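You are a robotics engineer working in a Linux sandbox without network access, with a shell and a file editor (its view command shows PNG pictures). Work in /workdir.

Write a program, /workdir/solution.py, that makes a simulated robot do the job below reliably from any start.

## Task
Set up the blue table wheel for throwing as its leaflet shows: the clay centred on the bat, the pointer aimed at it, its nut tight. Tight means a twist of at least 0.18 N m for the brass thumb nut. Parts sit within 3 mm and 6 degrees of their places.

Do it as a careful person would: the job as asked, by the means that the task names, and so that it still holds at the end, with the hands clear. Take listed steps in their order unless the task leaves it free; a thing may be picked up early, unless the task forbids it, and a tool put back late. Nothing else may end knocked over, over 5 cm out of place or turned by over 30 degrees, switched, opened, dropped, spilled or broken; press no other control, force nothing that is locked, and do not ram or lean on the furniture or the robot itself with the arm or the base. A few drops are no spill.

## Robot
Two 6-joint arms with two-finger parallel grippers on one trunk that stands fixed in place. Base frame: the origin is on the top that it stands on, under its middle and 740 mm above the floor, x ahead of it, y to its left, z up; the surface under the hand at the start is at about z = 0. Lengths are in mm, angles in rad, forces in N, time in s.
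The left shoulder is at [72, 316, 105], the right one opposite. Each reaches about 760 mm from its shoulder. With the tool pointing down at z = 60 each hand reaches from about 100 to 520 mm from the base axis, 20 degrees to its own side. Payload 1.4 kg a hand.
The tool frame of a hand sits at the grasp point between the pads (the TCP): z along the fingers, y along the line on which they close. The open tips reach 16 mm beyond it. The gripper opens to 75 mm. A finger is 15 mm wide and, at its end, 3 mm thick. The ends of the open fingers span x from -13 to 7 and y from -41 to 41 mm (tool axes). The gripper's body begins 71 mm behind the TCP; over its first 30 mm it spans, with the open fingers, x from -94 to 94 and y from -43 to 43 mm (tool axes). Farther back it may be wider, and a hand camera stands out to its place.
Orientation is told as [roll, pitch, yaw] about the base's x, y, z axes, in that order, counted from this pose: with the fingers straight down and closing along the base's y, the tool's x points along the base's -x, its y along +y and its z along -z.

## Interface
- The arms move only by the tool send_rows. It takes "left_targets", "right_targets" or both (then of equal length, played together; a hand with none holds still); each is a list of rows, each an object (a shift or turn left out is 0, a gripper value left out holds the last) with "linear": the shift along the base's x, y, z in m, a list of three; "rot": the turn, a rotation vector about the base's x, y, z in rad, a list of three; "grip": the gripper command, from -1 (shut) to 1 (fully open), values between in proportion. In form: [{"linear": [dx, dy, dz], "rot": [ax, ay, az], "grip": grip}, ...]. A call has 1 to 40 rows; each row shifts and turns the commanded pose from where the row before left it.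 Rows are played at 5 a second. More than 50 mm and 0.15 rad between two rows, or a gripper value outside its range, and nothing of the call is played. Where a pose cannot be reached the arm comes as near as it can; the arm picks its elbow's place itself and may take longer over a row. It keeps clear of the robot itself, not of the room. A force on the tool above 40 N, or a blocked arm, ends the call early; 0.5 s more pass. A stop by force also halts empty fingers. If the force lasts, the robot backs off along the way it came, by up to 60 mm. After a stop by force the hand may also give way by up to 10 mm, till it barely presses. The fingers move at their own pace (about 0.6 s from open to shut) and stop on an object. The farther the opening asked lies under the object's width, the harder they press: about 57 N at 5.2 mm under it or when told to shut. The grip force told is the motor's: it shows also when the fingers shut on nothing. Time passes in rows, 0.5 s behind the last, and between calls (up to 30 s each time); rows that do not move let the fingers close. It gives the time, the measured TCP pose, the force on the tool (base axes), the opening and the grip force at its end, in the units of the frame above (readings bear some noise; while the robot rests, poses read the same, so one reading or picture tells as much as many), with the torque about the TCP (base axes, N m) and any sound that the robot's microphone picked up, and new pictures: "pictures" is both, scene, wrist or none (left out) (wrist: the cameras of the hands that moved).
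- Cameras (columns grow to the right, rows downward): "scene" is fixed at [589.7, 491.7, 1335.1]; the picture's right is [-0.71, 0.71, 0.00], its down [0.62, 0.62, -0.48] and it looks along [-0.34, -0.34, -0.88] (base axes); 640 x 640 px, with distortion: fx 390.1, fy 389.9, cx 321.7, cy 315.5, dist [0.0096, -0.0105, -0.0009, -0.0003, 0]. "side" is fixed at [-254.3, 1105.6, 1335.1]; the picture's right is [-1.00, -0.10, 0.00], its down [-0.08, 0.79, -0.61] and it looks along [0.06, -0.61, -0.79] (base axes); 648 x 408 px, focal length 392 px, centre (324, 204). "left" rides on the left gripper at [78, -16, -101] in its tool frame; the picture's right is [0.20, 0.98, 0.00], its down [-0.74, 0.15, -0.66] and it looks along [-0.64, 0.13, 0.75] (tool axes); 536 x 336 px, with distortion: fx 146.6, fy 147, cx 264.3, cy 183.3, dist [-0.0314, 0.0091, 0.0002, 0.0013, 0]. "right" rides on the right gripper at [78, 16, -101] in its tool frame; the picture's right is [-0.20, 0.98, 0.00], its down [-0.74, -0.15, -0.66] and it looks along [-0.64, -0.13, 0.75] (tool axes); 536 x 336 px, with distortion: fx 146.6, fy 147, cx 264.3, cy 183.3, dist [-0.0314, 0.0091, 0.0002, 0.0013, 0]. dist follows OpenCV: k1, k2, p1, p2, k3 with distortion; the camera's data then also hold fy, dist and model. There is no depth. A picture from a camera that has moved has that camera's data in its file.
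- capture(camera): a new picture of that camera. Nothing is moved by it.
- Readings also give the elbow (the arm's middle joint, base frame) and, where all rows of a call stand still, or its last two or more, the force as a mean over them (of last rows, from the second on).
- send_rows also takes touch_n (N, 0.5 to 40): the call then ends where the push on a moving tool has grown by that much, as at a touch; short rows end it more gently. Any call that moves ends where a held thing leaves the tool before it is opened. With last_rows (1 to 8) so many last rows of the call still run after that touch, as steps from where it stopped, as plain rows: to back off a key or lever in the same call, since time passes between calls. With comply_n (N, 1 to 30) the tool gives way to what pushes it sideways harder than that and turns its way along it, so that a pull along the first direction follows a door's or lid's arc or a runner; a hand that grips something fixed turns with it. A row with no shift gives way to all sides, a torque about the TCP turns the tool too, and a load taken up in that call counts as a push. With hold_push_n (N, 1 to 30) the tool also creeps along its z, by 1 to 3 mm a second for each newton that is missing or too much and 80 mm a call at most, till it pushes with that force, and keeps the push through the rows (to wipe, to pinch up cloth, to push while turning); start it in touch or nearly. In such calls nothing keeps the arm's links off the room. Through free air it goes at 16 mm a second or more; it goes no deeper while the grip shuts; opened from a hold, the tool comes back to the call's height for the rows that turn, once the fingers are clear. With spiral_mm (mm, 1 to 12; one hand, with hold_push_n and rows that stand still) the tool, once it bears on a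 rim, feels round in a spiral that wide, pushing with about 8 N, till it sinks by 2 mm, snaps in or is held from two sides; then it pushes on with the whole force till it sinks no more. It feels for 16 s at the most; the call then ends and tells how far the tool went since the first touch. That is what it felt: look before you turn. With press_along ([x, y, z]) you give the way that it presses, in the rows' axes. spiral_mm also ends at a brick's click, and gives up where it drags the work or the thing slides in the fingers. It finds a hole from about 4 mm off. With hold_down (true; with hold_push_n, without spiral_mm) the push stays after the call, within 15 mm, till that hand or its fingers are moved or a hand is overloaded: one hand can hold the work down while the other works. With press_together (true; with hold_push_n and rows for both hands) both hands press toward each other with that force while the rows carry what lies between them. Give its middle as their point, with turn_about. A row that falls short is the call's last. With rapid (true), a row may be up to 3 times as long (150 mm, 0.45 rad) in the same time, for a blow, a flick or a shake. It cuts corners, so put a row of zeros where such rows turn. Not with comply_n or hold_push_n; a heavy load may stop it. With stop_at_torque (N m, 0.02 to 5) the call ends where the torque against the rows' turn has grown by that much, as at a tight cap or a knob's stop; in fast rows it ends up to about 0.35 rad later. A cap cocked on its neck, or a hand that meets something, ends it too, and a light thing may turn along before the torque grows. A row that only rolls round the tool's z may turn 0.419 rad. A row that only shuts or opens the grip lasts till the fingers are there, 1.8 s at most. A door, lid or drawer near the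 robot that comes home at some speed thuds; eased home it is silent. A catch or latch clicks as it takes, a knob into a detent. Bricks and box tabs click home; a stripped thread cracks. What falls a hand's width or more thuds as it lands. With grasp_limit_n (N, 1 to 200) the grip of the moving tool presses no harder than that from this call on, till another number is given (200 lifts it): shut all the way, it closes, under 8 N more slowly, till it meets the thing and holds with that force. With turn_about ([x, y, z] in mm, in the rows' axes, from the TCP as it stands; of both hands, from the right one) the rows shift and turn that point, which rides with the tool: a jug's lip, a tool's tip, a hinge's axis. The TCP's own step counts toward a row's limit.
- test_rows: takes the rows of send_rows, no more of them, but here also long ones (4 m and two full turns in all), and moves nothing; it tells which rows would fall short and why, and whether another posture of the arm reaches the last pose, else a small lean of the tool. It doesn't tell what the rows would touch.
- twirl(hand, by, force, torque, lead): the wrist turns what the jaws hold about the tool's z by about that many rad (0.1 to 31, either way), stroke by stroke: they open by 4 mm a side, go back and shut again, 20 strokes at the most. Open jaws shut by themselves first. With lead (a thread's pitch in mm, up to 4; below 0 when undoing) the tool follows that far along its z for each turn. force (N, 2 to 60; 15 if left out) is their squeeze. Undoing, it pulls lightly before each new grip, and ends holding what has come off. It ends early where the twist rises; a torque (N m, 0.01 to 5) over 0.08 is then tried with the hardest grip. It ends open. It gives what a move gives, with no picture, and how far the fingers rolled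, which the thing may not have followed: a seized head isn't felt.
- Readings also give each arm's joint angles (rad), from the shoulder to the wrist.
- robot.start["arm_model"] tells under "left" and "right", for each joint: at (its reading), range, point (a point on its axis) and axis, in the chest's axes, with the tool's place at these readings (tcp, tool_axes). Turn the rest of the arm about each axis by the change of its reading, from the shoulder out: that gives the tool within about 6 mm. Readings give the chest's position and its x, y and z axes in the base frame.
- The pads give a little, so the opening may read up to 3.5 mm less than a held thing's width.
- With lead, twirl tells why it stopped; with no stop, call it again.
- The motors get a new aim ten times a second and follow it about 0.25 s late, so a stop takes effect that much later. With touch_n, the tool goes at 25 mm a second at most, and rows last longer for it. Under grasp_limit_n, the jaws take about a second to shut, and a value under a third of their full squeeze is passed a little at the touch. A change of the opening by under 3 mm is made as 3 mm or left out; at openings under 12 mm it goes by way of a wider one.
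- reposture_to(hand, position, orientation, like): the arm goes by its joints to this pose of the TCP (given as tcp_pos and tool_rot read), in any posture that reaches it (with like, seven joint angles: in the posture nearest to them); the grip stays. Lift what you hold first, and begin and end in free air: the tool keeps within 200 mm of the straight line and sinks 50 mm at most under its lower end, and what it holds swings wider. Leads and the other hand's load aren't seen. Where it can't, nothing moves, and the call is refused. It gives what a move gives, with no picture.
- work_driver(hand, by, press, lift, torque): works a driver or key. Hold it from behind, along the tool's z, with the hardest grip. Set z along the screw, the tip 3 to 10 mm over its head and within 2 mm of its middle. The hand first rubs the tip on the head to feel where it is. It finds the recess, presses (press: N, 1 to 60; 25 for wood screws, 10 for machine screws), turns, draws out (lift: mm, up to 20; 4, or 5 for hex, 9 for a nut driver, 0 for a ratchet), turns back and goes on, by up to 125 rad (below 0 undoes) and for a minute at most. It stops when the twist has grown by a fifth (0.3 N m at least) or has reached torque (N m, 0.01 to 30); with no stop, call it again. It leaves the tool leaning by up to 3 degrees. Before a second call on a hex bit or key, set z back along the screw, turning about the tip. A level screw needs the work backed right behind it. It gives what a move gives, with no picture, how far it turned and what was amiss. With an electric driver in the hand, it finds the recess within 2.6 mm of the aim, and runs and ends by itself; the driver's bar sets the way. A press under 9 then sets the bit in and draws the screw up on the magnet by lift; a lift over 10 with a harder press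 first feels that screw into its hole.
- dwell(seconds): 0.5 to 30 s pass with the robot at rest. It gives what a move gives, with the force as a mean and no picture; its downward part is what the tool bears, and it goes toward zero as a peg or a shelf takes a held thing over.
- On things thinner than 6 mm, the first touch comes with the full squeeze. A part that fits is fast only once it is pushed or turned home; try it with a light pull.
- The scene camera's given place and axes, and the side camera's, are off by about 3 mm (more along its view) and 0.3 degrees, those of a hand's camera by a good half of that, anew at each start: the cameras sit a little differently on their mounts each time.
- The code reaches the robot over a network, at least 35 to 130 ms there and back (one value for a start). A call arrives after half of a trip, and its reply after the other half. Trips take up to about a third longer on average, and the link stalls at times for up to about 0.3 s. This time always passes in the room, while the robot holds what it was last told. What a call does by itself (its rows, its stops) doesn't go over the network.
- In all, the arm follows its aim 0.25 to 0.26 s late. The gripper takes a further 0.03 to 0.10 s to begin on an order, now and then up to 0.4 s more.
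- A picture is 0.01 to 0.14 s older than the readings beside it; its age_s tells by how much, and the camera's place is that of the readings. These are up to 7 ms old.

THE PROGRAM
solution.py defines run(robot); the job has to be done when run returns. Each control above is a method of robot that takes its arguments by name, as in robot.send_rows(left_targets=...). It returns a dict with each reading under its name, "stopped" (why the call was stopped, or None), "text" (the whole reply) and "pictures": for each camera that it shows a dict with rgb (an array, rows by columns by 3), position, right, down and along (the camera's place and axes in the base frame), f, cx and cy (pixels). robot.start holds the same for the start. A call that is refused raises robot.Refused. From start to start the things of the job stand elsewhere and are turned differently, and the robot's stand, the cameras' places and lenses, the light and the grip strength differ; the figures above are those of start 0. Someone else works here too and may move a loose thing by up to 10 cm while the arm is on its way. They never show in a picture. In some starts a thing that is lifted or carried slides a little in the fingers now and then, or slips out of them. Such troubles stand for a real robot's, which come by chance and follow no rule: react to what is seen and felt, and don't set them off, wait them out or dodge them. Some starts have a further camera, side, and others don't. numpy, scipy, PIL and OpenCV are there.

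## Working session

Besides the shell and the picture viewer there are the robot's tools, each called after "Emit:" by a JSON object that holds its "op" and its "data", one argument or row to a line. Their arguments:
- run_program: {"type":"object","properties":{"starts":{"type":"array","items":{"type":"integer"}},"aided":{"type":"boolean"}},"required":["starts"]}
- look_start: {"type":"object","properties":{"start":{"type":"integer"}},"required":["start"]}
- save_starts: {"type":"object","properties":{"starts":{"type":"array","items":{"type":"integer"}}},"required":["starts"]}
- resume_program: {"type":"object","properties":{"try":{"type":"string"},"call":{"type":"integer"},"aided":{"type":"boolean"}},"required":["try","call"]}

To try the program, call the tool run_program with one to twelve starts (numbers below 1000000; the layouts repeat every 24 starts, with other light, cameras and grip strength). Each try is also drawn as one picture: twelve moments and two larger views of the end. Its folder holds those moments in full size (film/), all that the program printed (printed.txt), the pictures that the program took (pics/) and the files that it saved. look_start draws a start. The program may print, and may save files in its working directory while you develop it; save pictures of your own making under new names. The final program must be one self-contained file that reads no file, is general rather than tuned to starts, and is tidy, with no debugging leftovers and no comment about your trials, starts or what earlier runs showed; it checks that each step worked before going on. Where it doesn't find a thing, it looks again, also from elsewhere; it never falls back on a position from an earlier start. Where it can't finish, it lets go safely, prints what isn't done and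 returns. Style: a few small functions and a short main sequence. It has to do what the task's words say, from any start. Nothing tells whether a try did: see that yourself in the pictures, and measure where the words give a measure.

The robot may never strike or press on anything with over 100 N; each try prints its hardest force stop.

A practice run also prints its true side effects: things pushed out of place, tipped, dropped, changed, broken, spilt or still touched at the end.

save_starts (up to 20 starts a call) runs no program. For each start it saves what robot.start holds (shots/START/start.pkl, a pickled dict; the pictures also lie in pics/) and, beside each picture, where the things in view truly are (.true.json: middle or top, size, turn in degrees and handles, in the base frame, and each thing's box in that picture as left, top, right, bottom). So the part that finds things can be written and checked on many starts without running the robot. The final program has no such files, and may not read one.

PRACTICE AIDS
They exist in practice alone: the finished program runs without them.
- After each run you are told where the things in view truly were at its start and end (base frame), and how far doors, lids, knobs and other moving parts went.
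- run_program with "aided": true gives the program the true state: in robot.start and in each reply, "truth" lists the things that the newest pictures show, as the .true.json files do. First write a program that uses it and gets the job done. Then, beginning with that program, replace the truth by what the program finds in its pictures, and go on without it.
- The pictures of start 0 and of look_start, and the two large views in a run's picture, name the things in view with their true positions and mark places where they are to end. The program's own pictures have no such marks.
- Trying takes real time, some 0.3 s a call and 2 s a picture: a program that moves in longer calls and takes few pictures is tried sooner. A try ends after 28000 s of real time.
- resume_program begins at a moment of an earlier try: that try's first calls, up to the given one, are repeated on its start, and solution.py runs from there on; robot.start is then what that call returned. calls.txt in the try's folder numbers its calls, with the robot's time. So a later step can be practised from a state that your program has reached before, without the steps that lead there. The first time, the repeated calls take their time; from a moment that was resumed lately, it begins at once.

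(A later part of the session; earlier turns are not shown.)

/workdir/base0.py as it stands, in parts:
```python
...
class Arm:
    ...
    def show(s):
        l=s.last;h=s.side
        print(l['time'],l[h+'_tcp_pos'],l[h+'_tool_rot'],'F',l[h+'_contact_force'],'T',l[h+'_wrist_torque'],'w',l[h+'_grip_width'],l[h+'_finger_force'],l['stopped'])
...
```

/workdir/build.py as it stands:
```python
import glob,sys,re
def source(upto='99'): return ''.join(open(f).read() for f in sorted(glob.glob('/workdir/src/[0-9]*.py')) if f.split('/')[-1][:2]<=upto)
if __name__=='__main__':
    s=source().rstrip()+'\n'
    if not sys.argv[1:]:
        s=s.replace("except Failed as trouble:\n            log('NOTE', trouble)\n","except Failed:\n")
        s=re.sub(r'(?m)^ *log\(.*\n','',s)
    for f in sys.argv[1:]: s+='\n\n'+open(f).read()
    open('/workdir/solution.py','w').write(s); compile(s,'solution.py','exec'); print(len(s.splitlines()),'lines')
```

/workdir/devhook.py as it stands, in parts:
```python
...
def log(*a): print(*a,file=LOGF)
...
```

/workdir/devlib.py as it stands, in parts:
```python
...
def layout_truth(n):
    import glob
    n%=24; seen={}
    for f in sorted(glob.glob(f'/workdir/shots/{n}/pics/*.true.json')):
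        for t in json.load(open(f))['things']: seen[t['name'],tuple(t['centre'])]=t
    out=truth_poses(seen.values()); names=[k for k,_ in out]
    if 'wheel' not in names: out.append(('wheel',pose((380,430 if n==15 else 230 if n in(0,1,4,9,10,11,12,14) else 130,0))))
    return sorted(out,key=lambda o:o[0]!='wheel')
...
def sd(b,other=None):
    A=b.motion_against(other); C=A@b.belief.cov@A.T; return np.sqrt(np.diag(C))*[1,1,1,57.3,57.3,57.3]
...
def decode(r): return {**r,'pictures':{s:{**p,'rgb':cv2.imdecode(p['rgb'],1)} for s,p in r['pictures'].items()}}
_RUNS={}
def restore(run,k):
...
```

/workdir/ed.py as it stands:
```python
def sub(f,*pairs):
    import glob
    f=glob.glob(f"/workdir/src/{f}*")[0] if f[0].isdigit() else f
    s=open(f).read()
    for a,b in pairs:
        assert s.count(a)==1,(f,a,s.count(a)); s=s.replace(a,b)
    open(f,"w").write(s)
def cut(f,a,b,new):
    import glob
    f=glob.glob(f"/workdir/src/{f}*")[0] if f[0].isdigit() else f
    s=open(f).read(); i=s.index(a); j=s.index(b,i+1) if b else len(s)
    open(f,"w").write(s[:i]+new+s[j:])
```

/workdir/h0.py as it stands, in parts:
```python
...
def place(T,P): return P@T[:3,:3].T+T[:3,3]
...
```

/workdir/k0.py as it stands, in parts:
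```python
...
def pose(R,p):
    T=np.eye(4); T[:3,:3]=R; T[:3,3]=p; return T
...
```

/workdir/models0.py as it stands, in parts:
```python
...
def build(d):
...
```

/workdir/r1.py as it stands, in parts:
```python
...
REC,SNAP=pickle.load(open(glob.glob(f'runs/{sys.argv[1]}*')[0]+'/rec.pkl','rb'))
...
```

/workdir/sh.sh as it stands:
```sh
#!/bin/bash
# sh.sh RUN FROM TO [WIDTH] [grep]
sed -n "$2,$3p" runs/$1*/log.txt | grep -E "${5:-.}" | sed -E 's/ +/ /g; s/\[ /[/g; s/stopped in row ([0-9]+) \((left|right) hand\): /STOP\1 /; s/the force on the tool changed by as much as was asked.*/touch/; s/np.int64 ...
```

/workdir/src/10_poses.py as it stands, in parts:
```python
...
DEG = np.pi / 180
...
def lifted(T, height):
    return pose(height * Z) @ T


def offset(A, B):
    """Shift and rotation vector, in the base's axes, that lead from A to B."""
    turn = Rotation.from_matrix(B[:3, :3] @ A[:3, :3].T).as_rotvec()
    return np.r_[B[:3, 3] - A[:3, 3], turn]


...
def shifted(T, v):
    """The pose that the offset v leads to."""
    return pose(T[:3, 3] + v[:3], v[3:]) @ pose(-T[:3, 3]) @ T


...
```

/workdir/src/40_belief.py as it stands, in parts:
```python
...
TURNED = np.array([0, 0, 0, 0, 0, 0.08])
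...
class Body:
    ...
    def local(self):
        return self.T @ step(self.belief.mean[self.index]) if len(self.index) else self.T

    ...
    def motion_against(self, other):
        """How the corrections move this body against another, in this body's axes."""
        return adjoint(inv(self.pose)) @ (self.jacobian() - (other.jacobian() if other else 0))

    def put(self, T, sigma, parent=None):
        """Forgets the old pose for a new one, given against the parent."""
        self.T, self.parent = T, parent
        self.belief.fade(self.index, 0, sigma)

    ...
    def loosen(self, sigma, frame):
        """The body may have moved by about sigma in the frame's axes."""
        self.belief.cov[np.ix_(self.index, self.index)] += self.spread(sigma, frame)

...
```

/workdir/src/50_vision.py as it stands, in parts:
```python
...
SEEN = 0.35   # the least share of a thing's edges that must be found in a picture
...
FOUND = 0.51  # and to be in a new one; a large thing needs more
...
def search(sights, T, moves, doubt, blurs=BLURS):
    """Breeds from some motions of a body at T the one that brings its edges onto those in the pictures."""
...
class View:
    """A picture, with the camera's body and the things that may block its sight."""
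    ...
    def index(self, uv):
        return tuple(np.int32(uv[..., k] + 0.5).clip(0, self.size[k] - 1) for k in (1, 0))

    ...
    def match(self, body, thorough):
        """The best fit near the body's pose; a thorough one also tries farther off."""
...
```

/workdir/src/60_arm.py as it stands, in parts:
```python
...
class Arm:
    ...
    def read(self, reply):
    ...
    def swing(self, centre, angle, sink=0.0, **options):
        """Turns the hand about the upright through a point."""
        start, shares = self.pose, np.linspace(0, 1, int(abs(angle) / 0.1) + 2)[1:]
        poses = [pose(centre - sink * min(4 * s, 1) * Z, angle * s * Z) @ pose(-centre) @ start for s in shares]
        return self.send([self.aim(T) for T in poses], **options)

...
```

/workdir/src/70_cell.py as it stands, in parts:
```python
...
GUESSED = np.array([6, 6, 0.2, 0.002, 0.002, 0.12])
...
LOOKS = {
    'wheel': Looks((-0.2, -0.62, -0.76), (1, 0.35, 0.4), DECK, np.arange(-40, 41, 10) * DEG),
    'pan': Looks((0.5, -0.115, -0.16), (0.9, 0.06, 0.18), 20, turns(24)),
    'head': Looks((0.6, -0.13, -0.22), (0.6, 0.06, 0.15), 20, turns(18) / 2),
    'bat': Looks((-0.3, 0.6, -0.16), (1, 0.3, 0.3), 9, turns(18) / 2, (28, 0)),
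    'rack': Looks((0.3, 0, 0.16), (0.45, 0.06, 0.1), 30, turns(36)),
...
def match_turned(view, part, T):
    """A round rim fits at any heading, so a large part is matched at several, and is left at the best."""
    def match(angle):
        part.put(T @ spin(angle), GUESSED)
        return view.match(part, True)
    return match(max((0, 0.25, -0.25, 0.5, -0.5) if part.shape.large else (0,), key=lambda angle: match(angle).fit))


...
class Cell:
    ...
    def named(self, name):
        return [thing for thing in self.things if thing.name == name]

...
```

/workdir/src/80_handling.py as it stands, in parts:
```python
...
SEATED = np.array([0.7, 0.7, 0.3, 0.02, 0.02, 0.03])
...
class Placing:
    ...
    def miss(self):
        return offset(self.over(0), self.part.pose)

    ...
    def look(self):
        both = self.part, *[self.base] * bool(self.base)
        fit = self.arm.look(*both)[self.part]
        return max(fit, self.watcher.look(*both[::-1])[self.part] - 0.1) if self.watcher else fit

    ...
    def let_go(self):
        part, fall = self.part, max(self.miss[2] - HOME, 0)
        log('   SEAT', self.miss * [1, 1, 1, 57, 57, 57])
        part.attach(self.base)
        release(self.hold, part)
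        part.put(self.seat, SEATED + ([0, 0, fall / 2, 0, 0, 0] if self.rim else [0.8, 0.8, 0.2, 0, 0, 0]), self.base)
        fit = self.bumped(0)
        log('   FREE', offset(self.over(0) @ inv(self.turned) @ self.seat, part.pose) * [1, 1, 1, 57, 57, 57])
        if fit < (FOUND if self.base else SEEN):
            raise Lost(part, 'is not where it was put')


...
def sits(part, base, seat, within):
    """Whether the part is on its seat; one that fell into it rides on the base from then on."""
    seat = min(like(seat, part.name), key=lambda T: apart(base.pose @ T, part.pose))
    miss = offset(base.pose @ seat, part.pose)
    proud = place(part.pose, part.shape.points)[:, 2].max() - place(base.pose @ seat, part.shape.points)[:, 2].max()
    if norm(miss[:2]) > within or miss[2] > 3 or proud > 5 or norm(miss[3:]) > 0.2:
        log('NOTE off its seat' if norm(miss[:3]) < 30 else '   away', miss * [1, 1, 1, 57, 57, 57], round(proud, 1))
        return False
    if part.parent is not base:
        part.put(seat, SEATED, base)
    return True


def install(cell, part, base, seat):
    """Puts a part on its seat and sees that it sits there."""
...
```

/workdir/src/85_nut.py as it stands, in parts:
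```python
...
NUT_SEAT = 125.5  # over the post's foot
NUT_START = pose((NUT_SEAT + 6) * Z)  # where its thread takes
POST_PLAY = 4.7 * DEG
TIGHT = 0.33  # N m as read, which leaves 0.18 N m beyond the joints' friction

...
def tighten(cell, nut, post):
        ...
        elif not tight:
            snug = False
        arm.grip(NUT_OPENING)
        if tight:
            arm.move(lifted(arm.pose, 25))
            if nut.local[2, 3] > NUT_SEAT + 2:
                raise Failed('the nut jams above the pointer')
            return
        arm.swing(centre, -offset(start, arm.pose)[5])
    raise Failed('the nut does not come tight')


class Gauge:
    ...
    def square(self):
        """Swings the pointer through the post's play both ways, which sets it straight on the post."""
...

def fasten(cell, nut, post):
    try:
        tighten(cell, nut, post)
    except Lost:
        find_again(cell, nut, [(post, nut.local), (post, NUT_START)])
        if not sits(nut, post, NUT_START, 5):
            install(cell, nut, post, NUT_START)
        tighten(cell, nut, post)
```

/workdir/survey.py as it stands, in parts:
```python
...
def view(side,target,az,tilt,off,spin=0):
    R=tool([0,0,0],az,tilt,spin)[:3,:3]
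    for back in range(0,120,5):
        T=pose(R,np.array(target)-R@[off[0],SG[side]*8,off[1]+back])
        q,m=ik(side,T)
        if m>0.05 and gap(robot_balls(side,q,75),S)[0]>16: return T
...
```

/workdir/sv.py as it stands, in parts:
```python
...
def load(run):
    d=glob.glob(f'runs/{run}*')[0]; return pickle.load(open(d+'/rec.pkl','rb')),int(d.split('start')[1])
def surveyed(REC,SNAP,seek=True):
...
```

View /workdir/v/l.png

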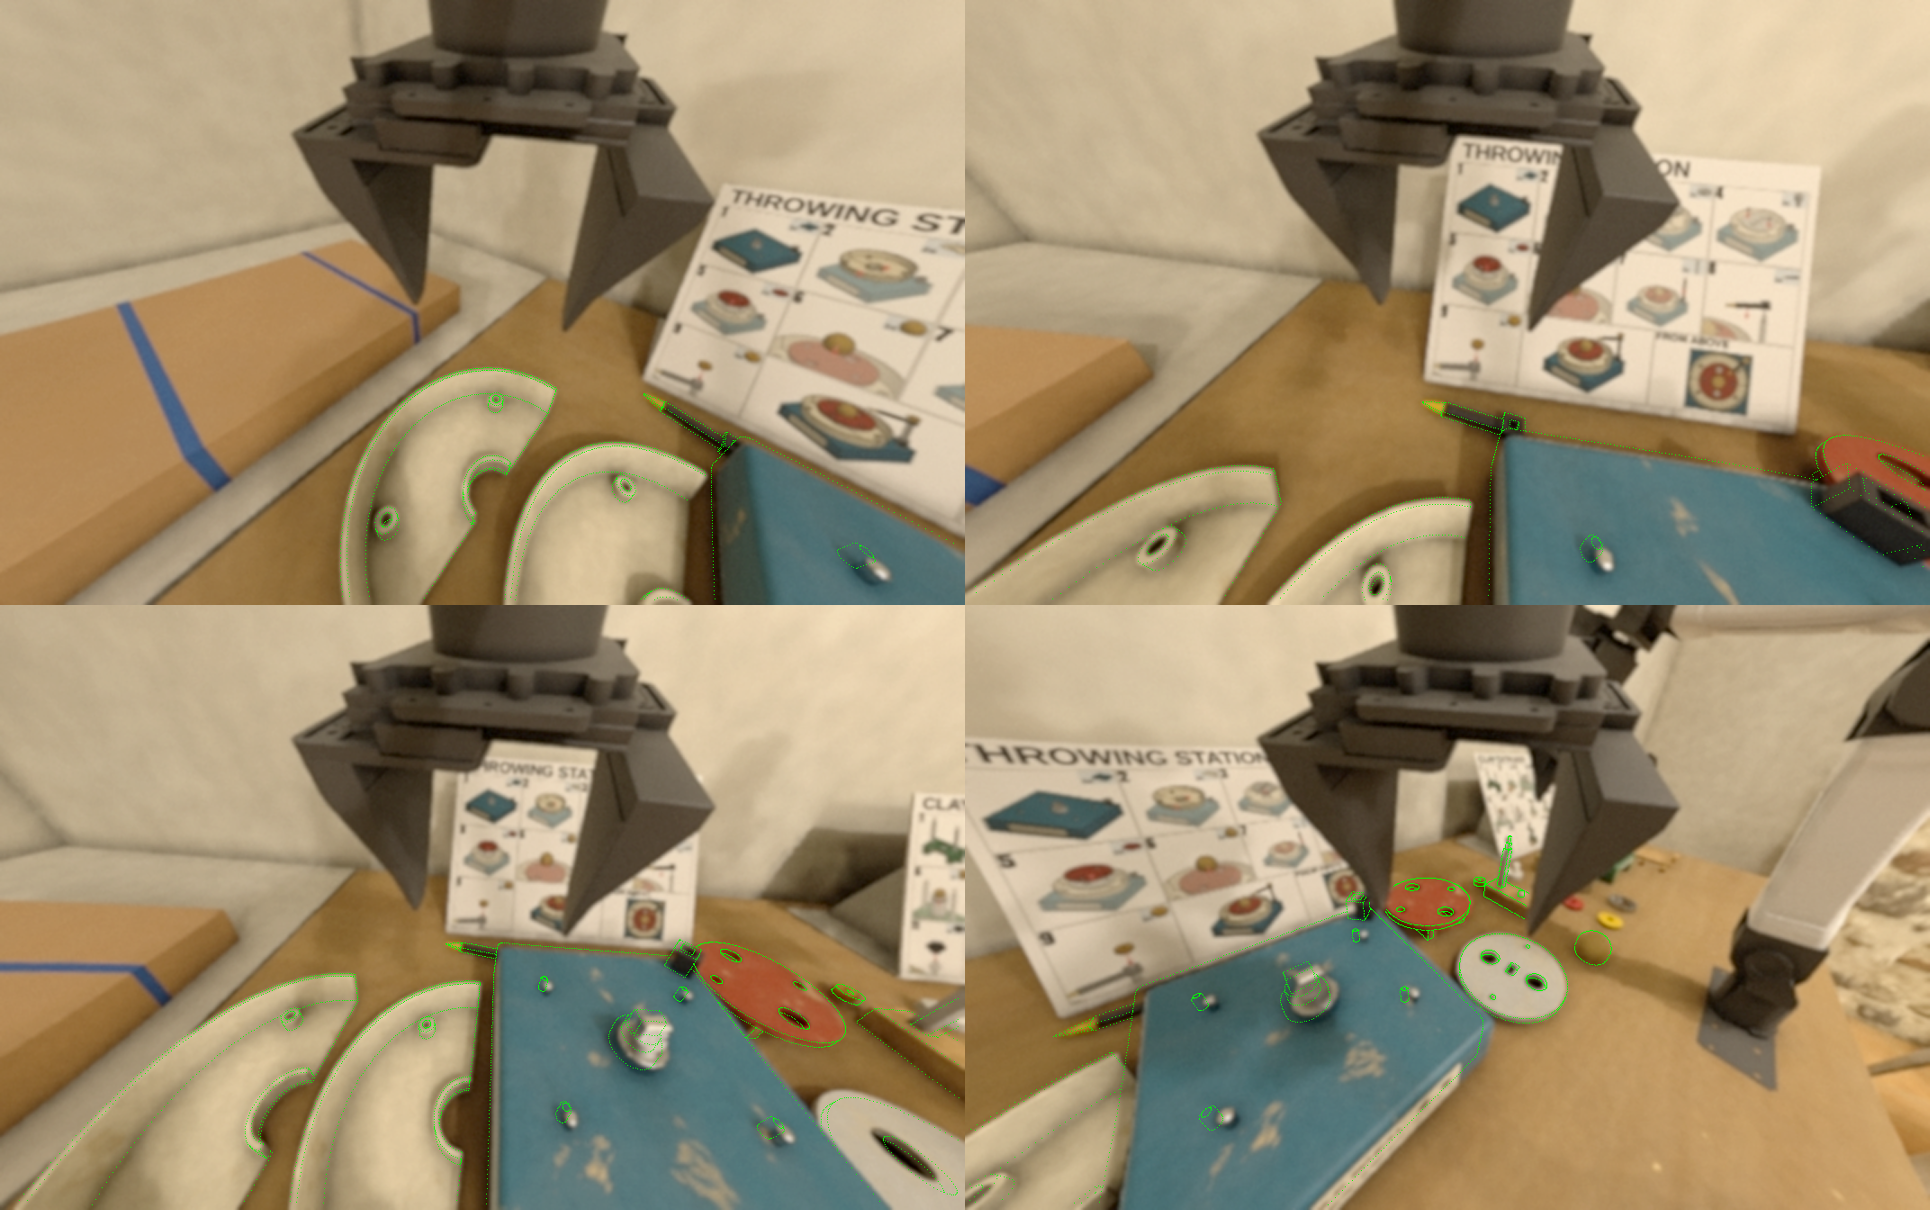

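```bash
cd /workdir; grep -n -A6 "^def step\|^def offset\|^def shifted" src/10_poses.py; ls runs/*/rec.pkl | wc -l
cat > sv2.py <<'E'
exec(open('sv.py').read().split("if __name__")[0])
_o=View.observe; M=[]
def observe(self,body,thorough=False,match=None):
    m=match or self.match(body,thorough); A=body.motion_against(self.camera); C=A@body.belief.cov@A.T
    g=m.pull+m.information@m.move
    if m.fit>SEEN and body.name!='finger': M.append(np.sqrt(max(0,g@np.linalg.pinv(m.information+m.information@C@m.information,1e-12)@g)))
    return _o(self,body,thorough,m)
View.observe=observe
for g in sys.argv[1:]:
  for d in sorted(glob.glob(f'runs/{g}*/rec.pkl')):
    (REC,SNAP),n=load(d.split('/')[1]); M.clear(); c,views,k=surveyed(REC,SNAP); tr=layout_truth(n); W=c.named('wheel')[0]
    err=[min(norm(((tr[0][1]@inv(W.pose)@b.pose)[:2,3]-T[:2,3])) for nm,T in tr if nm==b.name) for b in c.things if b.name in LOOKS and b.name!='wheel' and b.name in [t[0] for t in tr]]
    rot=[round(c.belief.mean[b.index[5]]/DEG) for b in c.things if b.name in LOOKS]
    print(n,'mah rms %.1f max %.0f'%(np.sqrt(np.mean(np.square(M))),max(M)),'wheel',offset(tr[0][1],W.pose)[[0,1,5]]*[1,1,57],'err %.1f %.1f'%(np.mean(err),max(err)),rot,flush=True)
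E
(OMP_NUM_THREADS=1 timeout 560 python sv2.py 075_start240 075_start241[2-6] > sv_a.out &  OMP_NUM_THREADS=1 timeout 560 python sv2.py 075_start241[7-9] 075_start242 > sv_b.out; wait); cat sv_a.out sv_b.out
```

```text
45:def step(v):
46-    return pose(v[:3], v[3:])
47-
48-
49-def spin(angle, axis=Z):
50-    return pose(turn=angle * axis)
51-
--
57:def offset(A, B):
58-    """Shift and rotation vector, in the base's axes, that lead from A to B."""
59-    turn = Rotation.from_matrix(B[:3, :3] @ A[:3, :3].T).as_rotvec()
60-    return np.r_[B[:3, 3] - A[:3, 3], turn]
61-
62-
63-def apart(A, B):
--
67:def shifted(T, v):
68-    """The pose that the offset v leads to."""
69-    return pose(T[:3, 3] + v[:3], v[3:]) @ pose(-T[:3, 3]) @ T
70-
71-
72-def between(A, B, share):
73-    return shifted(A, share * offset(A, B))
56
2402 mah rms 2.7 max 6 wheel [-0.27 -0.15 -0.94] err 2.7 3.9 [28, 25, 13, -2, -14, -18, 0, 0, 0, -1, -2, 1]
2412 mah rms 1.7 max 3 wheel [-0.26 -2.01 -0.26] err 1.2 3.0 [0, 17, 14, -15, 32, 4, 0, 0, 0, -4, 2, -4]
2413 mah rms 2.5 max 9 wheel [ 2.25 -3.05 -0.16] err 3.3 6.8 [-14, 28, -11, -15, 14, -25, 0, 0, 0, -9, -2, -9]
2414 mah rms 2.1 max 4 wheel [ 2.28 -2.76 -0.24] err 1.7 2.9 [28, 16, 16, 18, 28, -28, 0, 0, 0, -5, 2, 2]
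2415 mah rms 1.7 max 3 wheel [ 1.14 -1.66 -0.24] err 1.4 2.9 [-15, -2, 15, 10, 30, 4, 0, 0, 0, -4, -4, -2]
2416 mah rms 2.4 max 6 wheel [-0.22 -2.34 -0.29] err 2.0 3.3 [28, 2, -15, -25, -18, 16, 0, 0, 0, -4, 0, 4]
2417 mah rms 2.3 max 5 wheel [ 2.4  -0.06  0.06] err 1.2 3.2 [10, 17, 2, -14, 0, 11, 0, 0, 0, 3, 1, -3]
2418 mah rms 2.6 max 5 wheel [ 3.62 -0.25 -0.31] err 2.3 3.3 [0, 16, 12, 25, 0, 18, 0, 0, 0, -3, 0, 2]
2419 mah rms 2.0 max 3 wheel [-0.41 -0.62 -0.08] err 1.1 1.9 [-14, -29, 15, 15, 29, -26, 0, 0, 0, -6, 2, -5]
2420 mah rms 4.7 max 15 wheel [ 9.88 -5.34  1.07] err 8.8 12.0 [-28, 17, 0, -1, -28, 31, 0, 0, 0, -7, -3, 0]
2421 mah rms 2.5 max 6 wheel [ 1.96 -0.37  0.37] err 2.2 3.2 [-4, 18, -14, -22, 29, 29, 0, 0, 0, -3, 3, -4]
2422 mah rms 3.1 max 9 wheel [-0.36 -4.9   0.77] err 2.5 3.8 [-14, -26, -24, 15, -16, -28, 0, 0, 0, 2, -2, 3]
```

```bash
cd /workdir; python - <<'E'
from ed import *
sub('70',('''so a large part is matched at several, and is left at the best."""''','''so a large part is matched at several; it is left level at the best match."""'''),
('''    return match(max((0, 0.25, -0.25, 0.5, -0.5) if part.shape.large else (0,), key=lambda angle: match(angle).fit))
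''','''    best = max(map(match, (0, 0.25, -0.25, 0.5, -0.5) if part.shape.large else (0,)), key=lambda match: match.fit)
    part.put(shifted(T, offset(T, best.pose) * [1, 1, 0, 0, 0, 1]), GUESSED)
    return best
'''))
E
(OMP_NUM_THREADS=1 timeout 560 python sv2.py 075_start240 075_start241[2-6] > sv_a.out &  OMP_NUM_THREADS=1 timeout 560 python sv2.py 075_start241[7-9] 075_start242 > sv_b.out; wait); cat sv_a.out sv_b.out; ls runs/*/rec.pkl | cut -d/ -f2 | cut -d_ -f1 | uniq -c
```

```text
2402 mah rms 2.1 max 4 wheel [-1.1  -0.04 -0.18] err 1.7 3.0 [0, 0, 0, 0, 0, 0, 0, 0, 0, 0, 0, 1]
2412 mah rms 1.6 max 3 wheel [-0.22 -1.13 -0.13] err 1.3 2.4 [2, 0, 0, 0, 0, -1, 0, 0, 0, 0, 1, 1]
2413 mah rms 2.2 max 7 wheel [-0.05 -2.21 -0.23] err 2.0 3.5 [-4, 0, 0, 0, 0, 0, 0, 0, 0, 0, -1, -9]
2414 mah rms 1.7 max 3 wheel [ 0.02 -2.13 -0.32] err 1.7 3.3 [0, 0, 0, 0, 0, 0, 0, 0, 0, 0, 1, -1]
2415 mah rms 1.5 max 3 wheel [ 0.09 -1.24 -0.11] err 1.0 1.6 [-5, 0, 0, 0, 0, 0, 0, 0, 0, 0, -3, -2]
2416 mah rms 2.7 max 7 wheel [ 0.58 -1.19 -0.29] err 1.9 3.5 [-1, 1, 0, 0, 0, 0, 0, 0, 0, 0, 0, 4]
2417 mah rms 2.3 max 6 wheel [ 1.52 -0.33  0.05] err 1.6 3.3 [1, 0, 0, 0, 0, 0, 0, 0, 0, 0, 0, -3]
2418 mah rms 2.5 max 5 wheel [ 3.16 -0.03 -0.35] err 2.1 3.5 [1, 1, 0, -1, 0, 0, 0, 0, 0, 0, 1, -3]
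2419 mah rms 2.2 max 6 wheel [ 1.49  2.33 -0.08] err 1.2 2.0 [3, 0, 0, 0, 0, 0, 0, 0, 0, 0, 1, -6]
2420 mah rms 2.5 max 6 wheel [ 1.27 -3.44  0.31] err 2.3 2.8 [-3, 1, 1, 0, 0, 0, 0, 0, 0, 0, -2, -7]
2421 mah rms 2.1 max 5 wheel [ 0.54 -0.52  0.2 ] err 1.4 1.8 [2, 0, 0, 0, 0, 0, 0, 0, 0, 0, 3, -1]
2422 mah rms 2.5 max 6 wheel [-0.74 -5.    0.41] err 1.9 2.6 [-2, 1, 1, 0, 0, 0, 0, 0, 0, 0, -2, 3]
      1 009
      1 010
      1 012
      1 013
      2 014
      2 015
      1 017
      1 018
      2 019
      2 020
      1 021
      1 022
      1 023
      2 024
      2 025
      1 026
      1 027
      2 028
      1 030
      2 031
      1 032
      1 033
      1 034
      1 038
      1 039
      1 040
      1 041
      1 042
      1 047
      1 049
      1 056
      1 058
      1 059
      1 060
      2 072
     12 075
```

```bash
cd /workdir; ./sh.sh 075_start2420 800 1560 130 "NOTE|PLAN|SEAT|FREE|HUNT|FOUND|STEP|above|blocked|exceed" | tail -42; grep -n "stopped" runs/075_start2420/log.txt | grep -v "changed by as much\|it sank\|spiral" | sed -E 's/ +/ /g' | cut -c1-260; python - <<'E'
import re,glob,collections
import numpy as np
D=collections.defaultdict(list)
for f in sorted(glob.glob('runs/0[5-7]*/log.txt')):
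    L=open(f).read().split('\n'); 
    for i,l in enumerate(L):
        if l.startswith('   FREE'):
            j=i-1; fs=[]
            while L[j].startswith('   look'): j-=1
            m=re.search(r'\] ([A-Z]+):([0-9.]+)',L[j+1])
            if m and re.search(r' (HEAD|WHEE|BAT|POST):',L[j+1][m.end():]): D[m[1]].append((float(m[2]),f.split('/')[1][:3]+'_'+f.split('start')[1][:-8]))
for k,v in D.items(): v.sort(); print(k,len(v),np.percentile([a for a,_ in v],[5,25,50]).round(2),v[:9])
E
```

```text
 HUNT bat 5 [302. -117. 0.] 17 -> 0.78 [302.3 -116.6 0.1 0.3 0. -179.9] 16s
 FOUND bat [302.3 -116.6 0.1 0.3 0. -179.9]
PLAN bat left 1.0 False [69.5 -2.6 18.8 -119.3 119.3 15.7]
NOTE the bat has shifted in the fingers
 SEAT [0.28 -0.34 2.09 -0.15 -0. 0.15]
 FREE [-0.23 1.43 -0.19 0.28 -0.08 -6.8 ]
 HUNT bat 3 [390. 345. 0.] 50 -> 0.79 [394.7 349.1 -0.9 0.2 -0.4 -6.4] 18s
 HUNT bat 5 [395. 349. 0.] 17 -> 0.8 [394.6 349.5 -0.8 -0.6 -0.4 174. ] 20s
 FOUND bat [394.6 349.5 -0.8 -0.6 -0.4 174. ]
PLAN bat left 0.46 False [69.5 -2.6 18.8 -119.3 119.3 15.7]
NOTE the bat has shifted in the fingers
 SEAT [0.31 -0.44 1. 0.2 0.1 -0. ]
 FREE [0. -0.37 -0.08 0.28 0.11 -0.16]
 HUNT bat 3 [390. 343. 0.] 50 -> 0.78 [391.8 345.8 -1.5 0.2 0.3 -179.9] 18s
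 HUNT bat 5 [392. 346. 0.] 17 -> 0.79 [391.5 346.6 -1.3 0.2 -0.2 0.9] 17s
 FOUND bat [391.5 346.6 -1.3 0.2 -0.2 0.9]
PLAN bat left 0.43 False [69.5 5.8 18.3 104.1 104.1 -37.9]
NOTE the bat does not go into its place
 SEAT [-1.37 -0.61 1. -0.12 0.02 -0.3 ]
 FREE [-1.46 0.06 -0.11 0.32 -0.15 -0.19]
 HUNT bat 3 [388. 343. 0.] 50 -> 0.79 [390.1 343.5 -0.7 0.1 -0. -166.7] 13s
 HUNT bat 5 [390. 343. 0.] 17 -> 0.8 [389.9 343.9 -0.6 0. -0.2 13.9] 15s
 FOUND bat [389.9 343.9 -0.6 0. -0.2 13.9]
PLAN bat left 1.0 False [69.5 -2.6 18.8 -119.3 119.3 15.7]
 SEAT [-0.96 -2.31 1.8 -5.14 -2.37 -1.59]
 FREE [-2.88 -0.91 -7.67 0.84 0.2 -0.12]
STEP clay
PLAN ball right 0.79 False [-2.8 -4.8 27.8 -71.6 124. 26.1]
 SEAT [0.6 -0.05 6.89 -1.33 0.38 0.68]
 FREE [0.41 -5.05 5.57 1.45 0.03 0.47]
NOTE off its seat [0.41 -5.05 5.57 1.45 0.03 0.47] 5.7
PLAN ball left 0.96 False [-3.2 0. 28.5 0. 160. 0. ]
2088:1419 t3205.0 l n4 {'touch_n': 15} at [383.8 335.7 55.7] want [ -0.8 5.6 -14.2] lag [ 1.1 -5.6 13.9] F [-5.4 4.6 14.6] M [-1.06, 1.57, -0.85] w 51.2 5.8 stopped in row 3 (left hand): the force on the tool passed its limit at 44 N (the readings are from aft
2090:1421 t3207.2 l n5 {'touch_n': 15} at [383.3 335.6 55.1] want [ -0.9 5.7 -19.6] lag [ 0.7 -5.6 19.3] F [-3.9 4.2 13.6] M [-1.05, 1.56, -0.78] w 51.2 5.4 stopped in row 3 (left hand): the force on the tool passed its limit at 49 N (the readings are from aft
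PAN 255 [0.79 0.85 0.88] [(0.69, '062_255'), (0.71, '065_303'), (0.71, '070_1215'), (0.73, '052_207'), (0.77, '070_1220'), (0.77, '070_1234'), (0.78, '052_206'), (0.78, '052_206'), (0.78, '070_1212')]
HEAD 127 [0.84 0.87 0.89] [(0.79, '062_255'), (0.82, '070_1215'), (0.83, '052_207'), (0.83, '064_280'), (0.83, '075_2418'), (0.84, '061_253'), (0.84, '065_303'), (0.84, '070_1234'), (0.84, '075_2416')]
PIN 255 [0.56 0.65 0.72] [(0.41, '062_256'), (0.46, '070_1212'), (0.47, '064_280'), (0.48, '052_215'), (0.49, '075_2420'), (0.51, '061_235'), (0.51, '064_284'), (0.53, '070_1215'), (0.55, '062_261')]
BAT 127 [0.67 0.74 0.78] [(0.25, '075_2420'), (0.54, '070_1213'), (0.62, '066_301'), (0.63, '052_212'), (0.63, '062_260'), (0.63, '075_2418'), (0.67, '056_233'), (0.67, '062_258'), (0.67, '070_1223')]
BALL 178 [0.51 0.65 0.75] [(0.26, '075_2420'), (0.32, '070_1212'), (0.37, '075_2420'), (0.4, '054_204'), (0.41, '054_228'), (0.42, '066_301'), (0.46, '061_252'), (0.46, '066_310'), (0.49, '052_204')]
POST 125 [0.77 0.84 0.89] [(0.47, '052_204'), (0.74, '056_233'), (0.75, '066_296'), (0.75, '066_307'), (0.77, '052_205'), (0.77, '056_237'), (0.77, '066_301'), (0.78, '068_1210'), (0.78, '070_1216')]
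POIN 125 [0.65 0.74 0.79] [(0.41, '052_204'), (0.6, '075_2418'), (0.63, '052_209'), (0.63, '064_282'), (0.65, '064_283'), (0.65, '066_309'), (0.65, '070_1212'), (0.66, '052_206'), (0.66, '075_2413')]
NUT 127 [0.63 0.72 0.77] [(0.49, '052_204'), (0.51, '052_204'), (0.61, '054_228'), (0.62, '061_246'), (0.62, '070_1213'), (0.62, '072_4802'), (0.62, '075_2418'), (0.64, '075_2418'), (0.67, '066_301')]
```

```bash
cd /workdir; cat > nt.py <<'E'
import build,sys,glob,re; exec(build.source('90')); exec(open('devlib.py').read())
def log(*a): pass
def old(nut,post,turned):
    nut.loosen([0.1, 0.1, 0.4, 0.003, 0.003, 0], nut.pose); post.loosen([0.1, 0.1, 0.1, 0.005, 0.005, 0.02], post.pose)
def fade(keep,s,pred):
    def f(nut,post,turned):
        nut.T=lifted(nut.T,pred*turned/2/np.pi)
        nut.loosen([0, 0, 0.4, 0, 0, 0], nut.pose); post.belief.fade(post.index,np.array([keep]*5+[.9]),[0.3,0.3,0.3,s,s,0.06])
    return f
V={'old':old,'f.5':fade(.5,.012,0),'f.5p':fade(.5,.012,1),'f0p':fade(0,.008,1)}
for g in sys.argv[1:]:
  for d in sorted(glob.glob(f'runs/{g}*')):
    run=d[5:]; t=open(d+'/log.txt').read()
    if 'STEP screwing' not in t: continue
    t=t.split('STEP screwing')[1].split('STEP')[0].split('HUNT')[0]; ks=[int(k) for k in re.findall(r'look(\d+) .*\n   NUT ',t)]
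    _RUNS.clear(); print(run,len(ks))
    for name,f in V.items():
        c,arm,view,(nut,post)=restore(run,ks[0]); REC,SNAP=_RUNS[run]; W=post.parent; out=[]; turned=total=0
        for k in range(ks[0],ks[-1]+1):
            before=arm.reading; arm.read(REC[k][2])
            if 'stop_at_torque' in REC[k][1]: turned+=offset(before,arm.reading)[5]
            if k in ks:
                if k>ks[0]: f(nut,post,turned); total+=turned; turned=0
                fit=arm.look(nut,post,view=arm.view(decode(REC[k][2])['pictures'][arm.side]))
                out.append([*(nut.pose[:3,3]-(W.pose@post.T)[:3,3])[:2],nut.local[2,3],fit[nut]])
        o=np.array(out); print(f'  {name:5s} turns {total/6.283:.1f} off max {norm(o[:,:2],axis=1).max():.1f} mean {o[:,:2].mean(0)} z',o[::5,2].round(1),o[-1,2].round(1),f'fit {o[:,3].mean():.2f} {o[:,3].min():.2f}',flush=True)
E
(OMP_NUM_THREADS=1 timeout 570 python nt.py 075_start2418 075_start240 075_start241[2-5] > sv_a.out &  OMP_NUM_THREADS=1 timeout 570 python nt.py 075_start241[679] 075_start242 072_start4808 > sv_b.out; wait); cat sv_a.out sv_b.out
```

```text
075_start2418 17
  old   turns -4.4 off max 15.0 mean [-7.33 -1.64] z [131.1 130.9 130.2 129.4] 129.2 fit 0.53 0.42
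  f.5   turns -4.4 off max 5.0 mean [-1.4   1.77] z [131.1 131.1 130.9 125.9] 125.5 fit 0.63 0.50
  f.5p  turns -4.4 off max 4.6 mean [-0.97  1.95] z [131.1 130.9 129.8 125.9] 125.6 fit 0.63 0.55
  f0p   turns -4.4 off max 3.8 mean [-0.93  1.84] z [131.1 131.  129.3 125.3] 124.9 fit 0.62 0.57
075_start2402 26
  old   turns -6.7 off max 3.1 mean [-0.82 -0.36] z [131.9 131.1 129.7 128.4 126.8 125.8] 125.8 fit 0.70 0.58
  f.5   turns -6.7 off max 3.1 mean [-0.38  0.25] z [131.9 131.  129.  128.5 126.9 125.8] 125.8 fit 0.71 0.61
  f.5p  turns -6.7 off max 3.1 mean [-0.44  0.22] z [131.9 130.9 129.  128.3 126.6 125.7] 125.7 fit 0.70 0.63
  f0p   turns -6.7 off max 3.1 mean [-0.39  0.37] z [131.9 130.8 128.9 128.3 126.7 125.6] 125.6 fit 0.71 0.64
075_start2412 24
  old   turns -6.1 off max 3.7 mean [-0.91 -0.26] z [131.3 130.  128.7 127.4 126.2] 125.7 fit 0.80 0.72
  f.5   turns -6.1 off max 3.7 mean [-0.83  0.08] z [131.3 130.1 128.7 127.4 125.9] 125.2 fit 0.80 0.74
  f.5p  turns -6.1 off max 3.7 mean [-0.72  0.19] z [131.3 130.  128.5 127.3 125.8] 125.2 fit 0.80 0.74
  f0p   turns -6.1 off max 3.7 mean [-0.73  0.23] z [131.3 130.  128.5 127.3 125.8] 125.2 fit 0.80 0.74
075_start2413 26
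  old   turns -6.3 off max 3.0 mean [-0.4 -0.3] z [131.6 130.8 129.8 128.4 127.1 126. ] 126.0 fit 0.63 0.55
  f.5   turns -6.3 off max 3.4 mean [0.19 0.49] z [131.6 130.8 129.8 128.5 127.3 126.7] 126.7 fit 0.63 0.56
  f.5p  turns -6.3 off max 3.4 mean [0.17 0.47] z [131.6 130.9 129.8 128.5 127.2 126.5] 126.5 fit 0.63 0.56
  f0p   turns -6.3 off max 3.7 mean [-0.13  0.46] z [131.6 130.8 129.7 128.4 127.1 126.5] 126.5 fit 0.62 0.54
075_start2414 25
  old   turns -6.2 off max 3.8 mean [-0.73 -0.29] z [131.5 130.6 129.  127.8 126.3] 126.2 fit 0.75 0.69
  f.5   turns -6.2 off max 3.8 mean [-0.58  0.16] z [131.5 130.7 129.2 128.  126.2] 125.9 fit 0.75 0.68
  f.5p  turns -6.2 off max 3.8 mean [-0.56  0.15] z [131.5 130.8 129.  127.9 126.1] 126.3 fit 0.75 0.67
  f0p   turns -6.2 off max 3.8 mean [-0.4   0.33] z [131.5 130.6 128.9 127.7 126. ] 125.5 fit 0.75 0.67
075_start2415 23
  old   turns -6.0 off max 3.5 mean [0.33 0.96] z [131.3 129.5 128.2 127.  125.5] 125.4 fit 0.74 0.66
  f.5   turns -6.0 off max 3.5 mean [0.35 1.1 ] z [131.3 129.7 128.3 126.9 125.3] 125.1 fit 0.73 0.66
  f.5p  turns -6.0 off max 3.5 mean [0.39 1.18] z [131.3 129.6 128.2 126.8 125.1] 125.0 fit 0.73 0.65
  f0p   turns -6.0 off max 3.5 mean [0.14 0.74] z [131.3 129.6 128.2 126.8 125.2] 125.1 fit 0.73 0.67
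075_start2416 26
  old   turns -6.3 off max 2.4 mean [-0.21 -0.82] z [131.8 131.  129.2 128.1 126.4 124.5] 124.5 fit 0.69 0.60
  f.5   turns -6.3 off max 2.4 mean [ 0.25 -0.03] z [131.8 131.1 129.3 128.2 126.5 125.4] 125.4 fit 0.69 0.59
  f.5p  turns -6.3 off max 2.4 mean [ 0.22 -0.04] z [131.8 131.  129.2 128.1 126.4 125.3] 125.3 fit 0.68 0.56
  f0p   turns -6.3 off max 2.4 mean [0.  0.1] z [131.8 130.9 129.  127.9 126.4 125.3] 125.3 fit 0.66 0.55
075_start2417 25
  old   turns -6.2 off max 3.4 mean [-0.29 -0.22] z [131.7 130.6 129.3 128.  126.4] 125.9 fit 0.73 0.65
  f.5   turns -6.2 off max 3.4 mean [0.27 0.29] z [131.7 130.9 128.6 128.1 126.7] 126.2 fit 0.76 0.67
  f.5p  turns -6.2 off max 3.4 mean [0.24 0.34] z [131.7 130.9 129.4 128.1 125.9] 125.7 fit 0.76 0.64
  f0p   turns -6.2 off max 3.4 mean [0.21 0.42] z [131.7 130.9 128.6 128.  125.9] 125.7 fit 0.76 0.64
075_start2419 26
  old   turns -6.7 off max 2.9 mean [-0.21 -0.38] z [131.4 130.8 129.3 128.  126.4 125.4] 125.4 fit 0.73 0.65
  f.5   turns -6.7 off max 4.1 mean [-1.24 -0.3 ] z [131.4 130.8 129.7 128.8 127.6 126. ] 126.0 fit 0.69 0.62
  f.5p  turns -6.7 off max 4.1 mean [-0.82 -0.11] z [131.4 130.5 129.3 128.1 127.3 126. ] 126.0 fit 0.69 0.62
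  f0p   turns -6.7 off max 2.9 mean [-0.97  0.05] z [131.4 130.7 129.2 127.7 127.  125.9] 125.9 fit 0.68 0.62
075_start2421 26
  old   turns -6.3 off max 3.1 mean [ 0.23 -0.14] z [131.9 131.4 130.1 127.8 125.9 125.2] 125.2 fit 0.74 0.63
  f.5   turns -6.3 off max 3.1 mean [0.35 0.3 ] z [131.9 131.1 129.8 127.9 126.1 126.1] 126.1 fit 0.78 0.66
  f.5p  turns -6.3 off max 3.1 mean [0.35 0.34] z [131.9 130.8 129.8 127.9 126.  125.3] 125.3 fit 0.78 0.66
  f0p   turns -6.3 off max 3.1 mean [0.18 0.32] z [131.9 130.9 129.7 127.8 126.  125.5] 125.5 fit 0.76 0.61
075_start2422 24
  old   turns -6.2 off max 3.1 mean [-0.11 -0.04] z [131.4 130.4 129.2 127.9 125.7] 124.2 fit 0.77 0.65
  f.5   turns -6.2 off max 3.1 mean [-0.16  0.24] z [131.4 130.6 129.3 127.8 125.8] 125.4 fit 0.77 0.65
  f.5p  turns -6.2 off max 3.1 mean [-0.22  0.07] z [131.4 130.4 128.9 127.7 125.5] 125.4 fit 0.74 0.65
  f0p   turns -6.2 off max 3.1 mean [-0.48  0.03] z [131.4 130.4 128.8 127.8 125.5] 125.4 fit 0.73 0.65
072_start4808 25
  old   turns -6.3 off max 3.8 mean [-0.33 -0.42] z [131.6 130.7 128.2 126.9 125.4] 124.7 fit 0.69 0.57
  f.5   turns -6.3 off max 3.8 mean [0.85 0.41] z [131.6 130.5 128.1 127.  125.5] 125.0 fit 0.72 0.54
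  f.5p  turns -6.3 off max 4.6 mean [0.34 0.18] z [131.6 130.2 128.2 127.1 125.6] 124.6 fit 0.70 0.55
  f0p   turns -6.3 off max 3.8 mean [0.02 0.12] z [131.6 130.2 128.3 127.2 125.7] 124.8 fit 0.67 0.55
```

```bash
cd /workdir; python - <<'E'
from ed import *
sub('85',('''POST_PLAY = 4.7 * DEG
''','''PITCH = 1.0
POST_PLAY = 4.7 * DEG
STOOD_UP = np.array([0.3, 0.3, 0.3, 0.008, 0.008, 0.06])  # how near to upright a stroke leaves the post
'''),
('''        nut.loosen([0.1, 0.1, 0.4, 0.003, 0.003, 0], nut.pose)
        post.loosen([0.1, 0.1, 0.1, 0.005, 0.005, 0.02], post.pose)
''',''),
('''        arm.swing(centre, -offset(start, arm.pose)[5])
''','''        turned = offset(start, arm.pose)[5]
        arm.swing(centre, -turned)
        nut.T = lifted(nut.T, PITCH * turned / (2 * np.pi))
        nut.loosen([0, 0, 0.4, 0, 0, 0], nut.pose)
        post.put(post.T, STOOD_UP, post.parent)
'''),
('''def fasten(cell, nut, post):
''','''def fasten(cell, nut, post):
    """Tightens the nut. One that the fingers miss is looked for, and is lifted only if it has come off the post."""
'''),
('''        if not sits(nut, post, NUT_START, 5):
            install(cell, nut, post, NUT_START)
''','''        where = place(inv(post.pose), nut.pose[:3, 3])
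        if norm(where - NUT_SEAT * Z) < 15:
            nut.put(pose(where * Z), SEATED, post)
        else:
            install(cell, nut, post, NUT_START)
'''))
sub('80',("or miss[2] > 3 or proud > 5","or not -5 < miss[2] < 3 or proud > 5"),
("        if fit < (FOUND if self.base else SEEN):\n","        if fit < (FOUND if self.base and part.name != 'pin' else SEEN):  # a pin hardly stands out from the head\n"))
E
cat > sv3.py <<'E'
exec(open('sv.py').read().split("if __name")[0])
(REC,SNAP),n=load('075_start2420'); c,views,k=surveyed(REC,SNAP); part=sorted(c.named('pan'),key=lambda p:p.pose[1,3])[0]; W=c.named('wheel')[0]; arm=c.arms[0]
part.loosen(TURNED*3,pose(part.pose[:3,3]))
for k in range(k+1,31):
    r=decode(REC[k][2])
    for a in c.arms: a.read(r)
    if k in SNAP: f=arm.look(part,view=arm.view(r['pictures']['left'])); print(k,show(pose((380,130,0))@inv(W.pose)@part.pose),{b.name:round(float(v),2) for b,v in f.items() if v},sd(part,W))
E
python sv3.py
sed -i "s/^V=.*/def put(nut,post,turned):\n    nut.T=lifted(nut.T,turned\/2\/np.pi); nut.loosen([0,0,0.4,0,0,0],nut.pose); post.put(post.T,STOOD_UP,post.parent)\nV={'put':put}/" nt.py; OMP_NUM_THREADS=1 timeout 500 python nt.py 075_start24 | paste - -; grep -h "FREE" runs/0[5-7]*/log.txt | tr -d '[]' | awk '$4<-1.5{print $4}' | sort -n | head
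```

```text
20 [341.2 278.   -0.    0.1   0.2  -1.4] {'pan': 0.68, 'wheel': 0.61, 'pointer': 0.73} [0.27 0.32 0.29 0.11 0.11 0.21]
23 [341.3 278.1   0.    0.1   0.3  -1.3] {'pan': 0.65, 'wheel': 0.65, 'pointer': 0.67} [0.24 0.3  0.27 0.1  0.11 0.18]
26 [341.4 278.1   0.1   0.1   0.3  -1.3] {'pan': 0.66, 'wheel': 0.59, 'pointer': 0.78} [0.23 0.29 0.25 0.09 0.1  0.16]
30 [341.3 278.1   0.2   0.1   0.3  -1.3] {'pan': 0.65, 'wheel': 0.56, 'pointer': 0.63} [0.22 0.29 0.24 0.09 0.1  0.15]
075_start2402 26	  put   turns -6.7 off max 3.1 mean [-0.41  0.38] z [131.9 130.9 129.3 128.2 126.6 125.7] 125.7 fit 0.70 0.63
075_start2412 24	  put   turns -6.1 off max 3.7 mean [-0.75  0.25] z [131.3 130.  128.5 127.3 125.8] 125.1 fit 0.81 0.74
075_start2413 26	  put   turns -6.3 off max 3.7 mean [-0.03  0.61] z [131.6 130.8 129.1 128.3 127.1 126.4] 126.4 fit 0.63 0.55
075_start2414 25	  put   turns -6.2 off max 3.8 mean [-0.33  0.38] z [131.5 130.5 128.9 127.8 126. ] 126.1 fit 0.75 0.68
075_start2415 23	  put   turns -6.0 off max 3.5 mean [0.22 0.77] z [131.3 129.6 128.2 126.8 125.2] 125.1 fit 0.73 0.67
075_start2416 26	  put   turns -6.3 off max 3.2 mean [0.61 1.6 ] z [131.8 130.2 128.1 126.9 125.6 125.5] 125.5 fit 0.66 0.53
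075_start2417 25	  put   turns -6.2 off max 3.4 mean [0.35 0.61] z [131.7 130.9 128.9 128.  126.1] 125.8 fit 0.76 0.65
075_start2418 17	  put   turns -4.4 off max 4.5 mean [-1.5   1.95] z [131.1 130.6 129.3 126.8] 126.4 fit 0.61 0.51
075_start2419 26	  put   turns -6.7 off max 3.7 mean [0.24 0.69] z [131.4 130.2 129.2 127.9 126.9 126. ] 126.0 fit 0.67 0.61
075_start2421 26	  put   turns -6.3 off max 3.8 mean [0.78 0.72] z [131.9 130.9 129.7 127.8 126.  126.1] 126.1 fit 0.74 0.63
075_start2422 24	  put   turns -6.2 off max 3.1 mean [-0.07  0.27] z [131.4 130.2 128.8 127.3 125.7] 125.5 fit 0.70 0.64
-7.67
-7.56
-4.35
-3.66
-3.35
-2.3
-2.3
-2.16
-1.89
```

```bash
cd /workdir; cp -r src src_v15; python build.py devhook.py
```

```text
2156 lines
```

Emit:
{"op": "run_program", "data": {
  "starts": [2418,2420,2400,2401,2403,2404,2405,2406,2407,2408,2409,2410]
}}

```text
start 2418: the simulator could not run this start; take another

start 2420: the simulator could not run this start; take another

start 2400: the simulator could not run this start; take another

start 2401: the simulator could not run this start; take another

start 2403: the simulator could not run this start; take another

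start 2404: the simulator could not run this start; take another

start 2405: the simulator could not run this start; take another

start 2406: the simulator could not run this start; take another

start 2407: the simulator could not run this start; take another

start 2408: the simulator could not run this start; take another

start 2409: the simulator could not run this start; take another

start 2410: the simulator could not run this start; take another
```

```bash
cd /workdir; ls runs | tail -4; ls runs/076* 2>/dev/null | head; df -h /workdir /tmp | cat; free -m; ps aux --sort=-%mem | head -5 | cut -c1-160; mkdir -p /tmp/chk && cd /tmp/chk && cp /workdir/solution.py . && python -c "import solution; print('imports', solution.run)"
```

```text
075_start2419
075_start2420
075_start2421
075_start2422
Filesystem      Size  Used Avail Use% Mounted on
/dev/vda        252G   11G   72G  13% /
/dev/vda        252G   11G   72G  13% /
               total        used        free      shared  buff/cache   available
Mem:            3984         406        1951          13        1905        3578
Swap:              0           0           0
USER       PID %CPU %MEM    VSZ   RSS TTY      STAT START   TIME COMMAND
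root         1  0.6  0.3  65192 13356 ?        S<Ll 19:12   1:01 /process_api --firecracker-init --addr 0.0.0.0:2024 --max-ws-buffer-size 32768 --block-local-co
agent     4231  0.0  0.1   5772  4764 ?        Ss   19:17   0:00 bash /dev/fd/3
agent     6101  0.0  0.1   7112  4224 ?        R    21:44   0:00 ps aux --sort=-%mem
imports <function run at 0x7fe04883a980>
```

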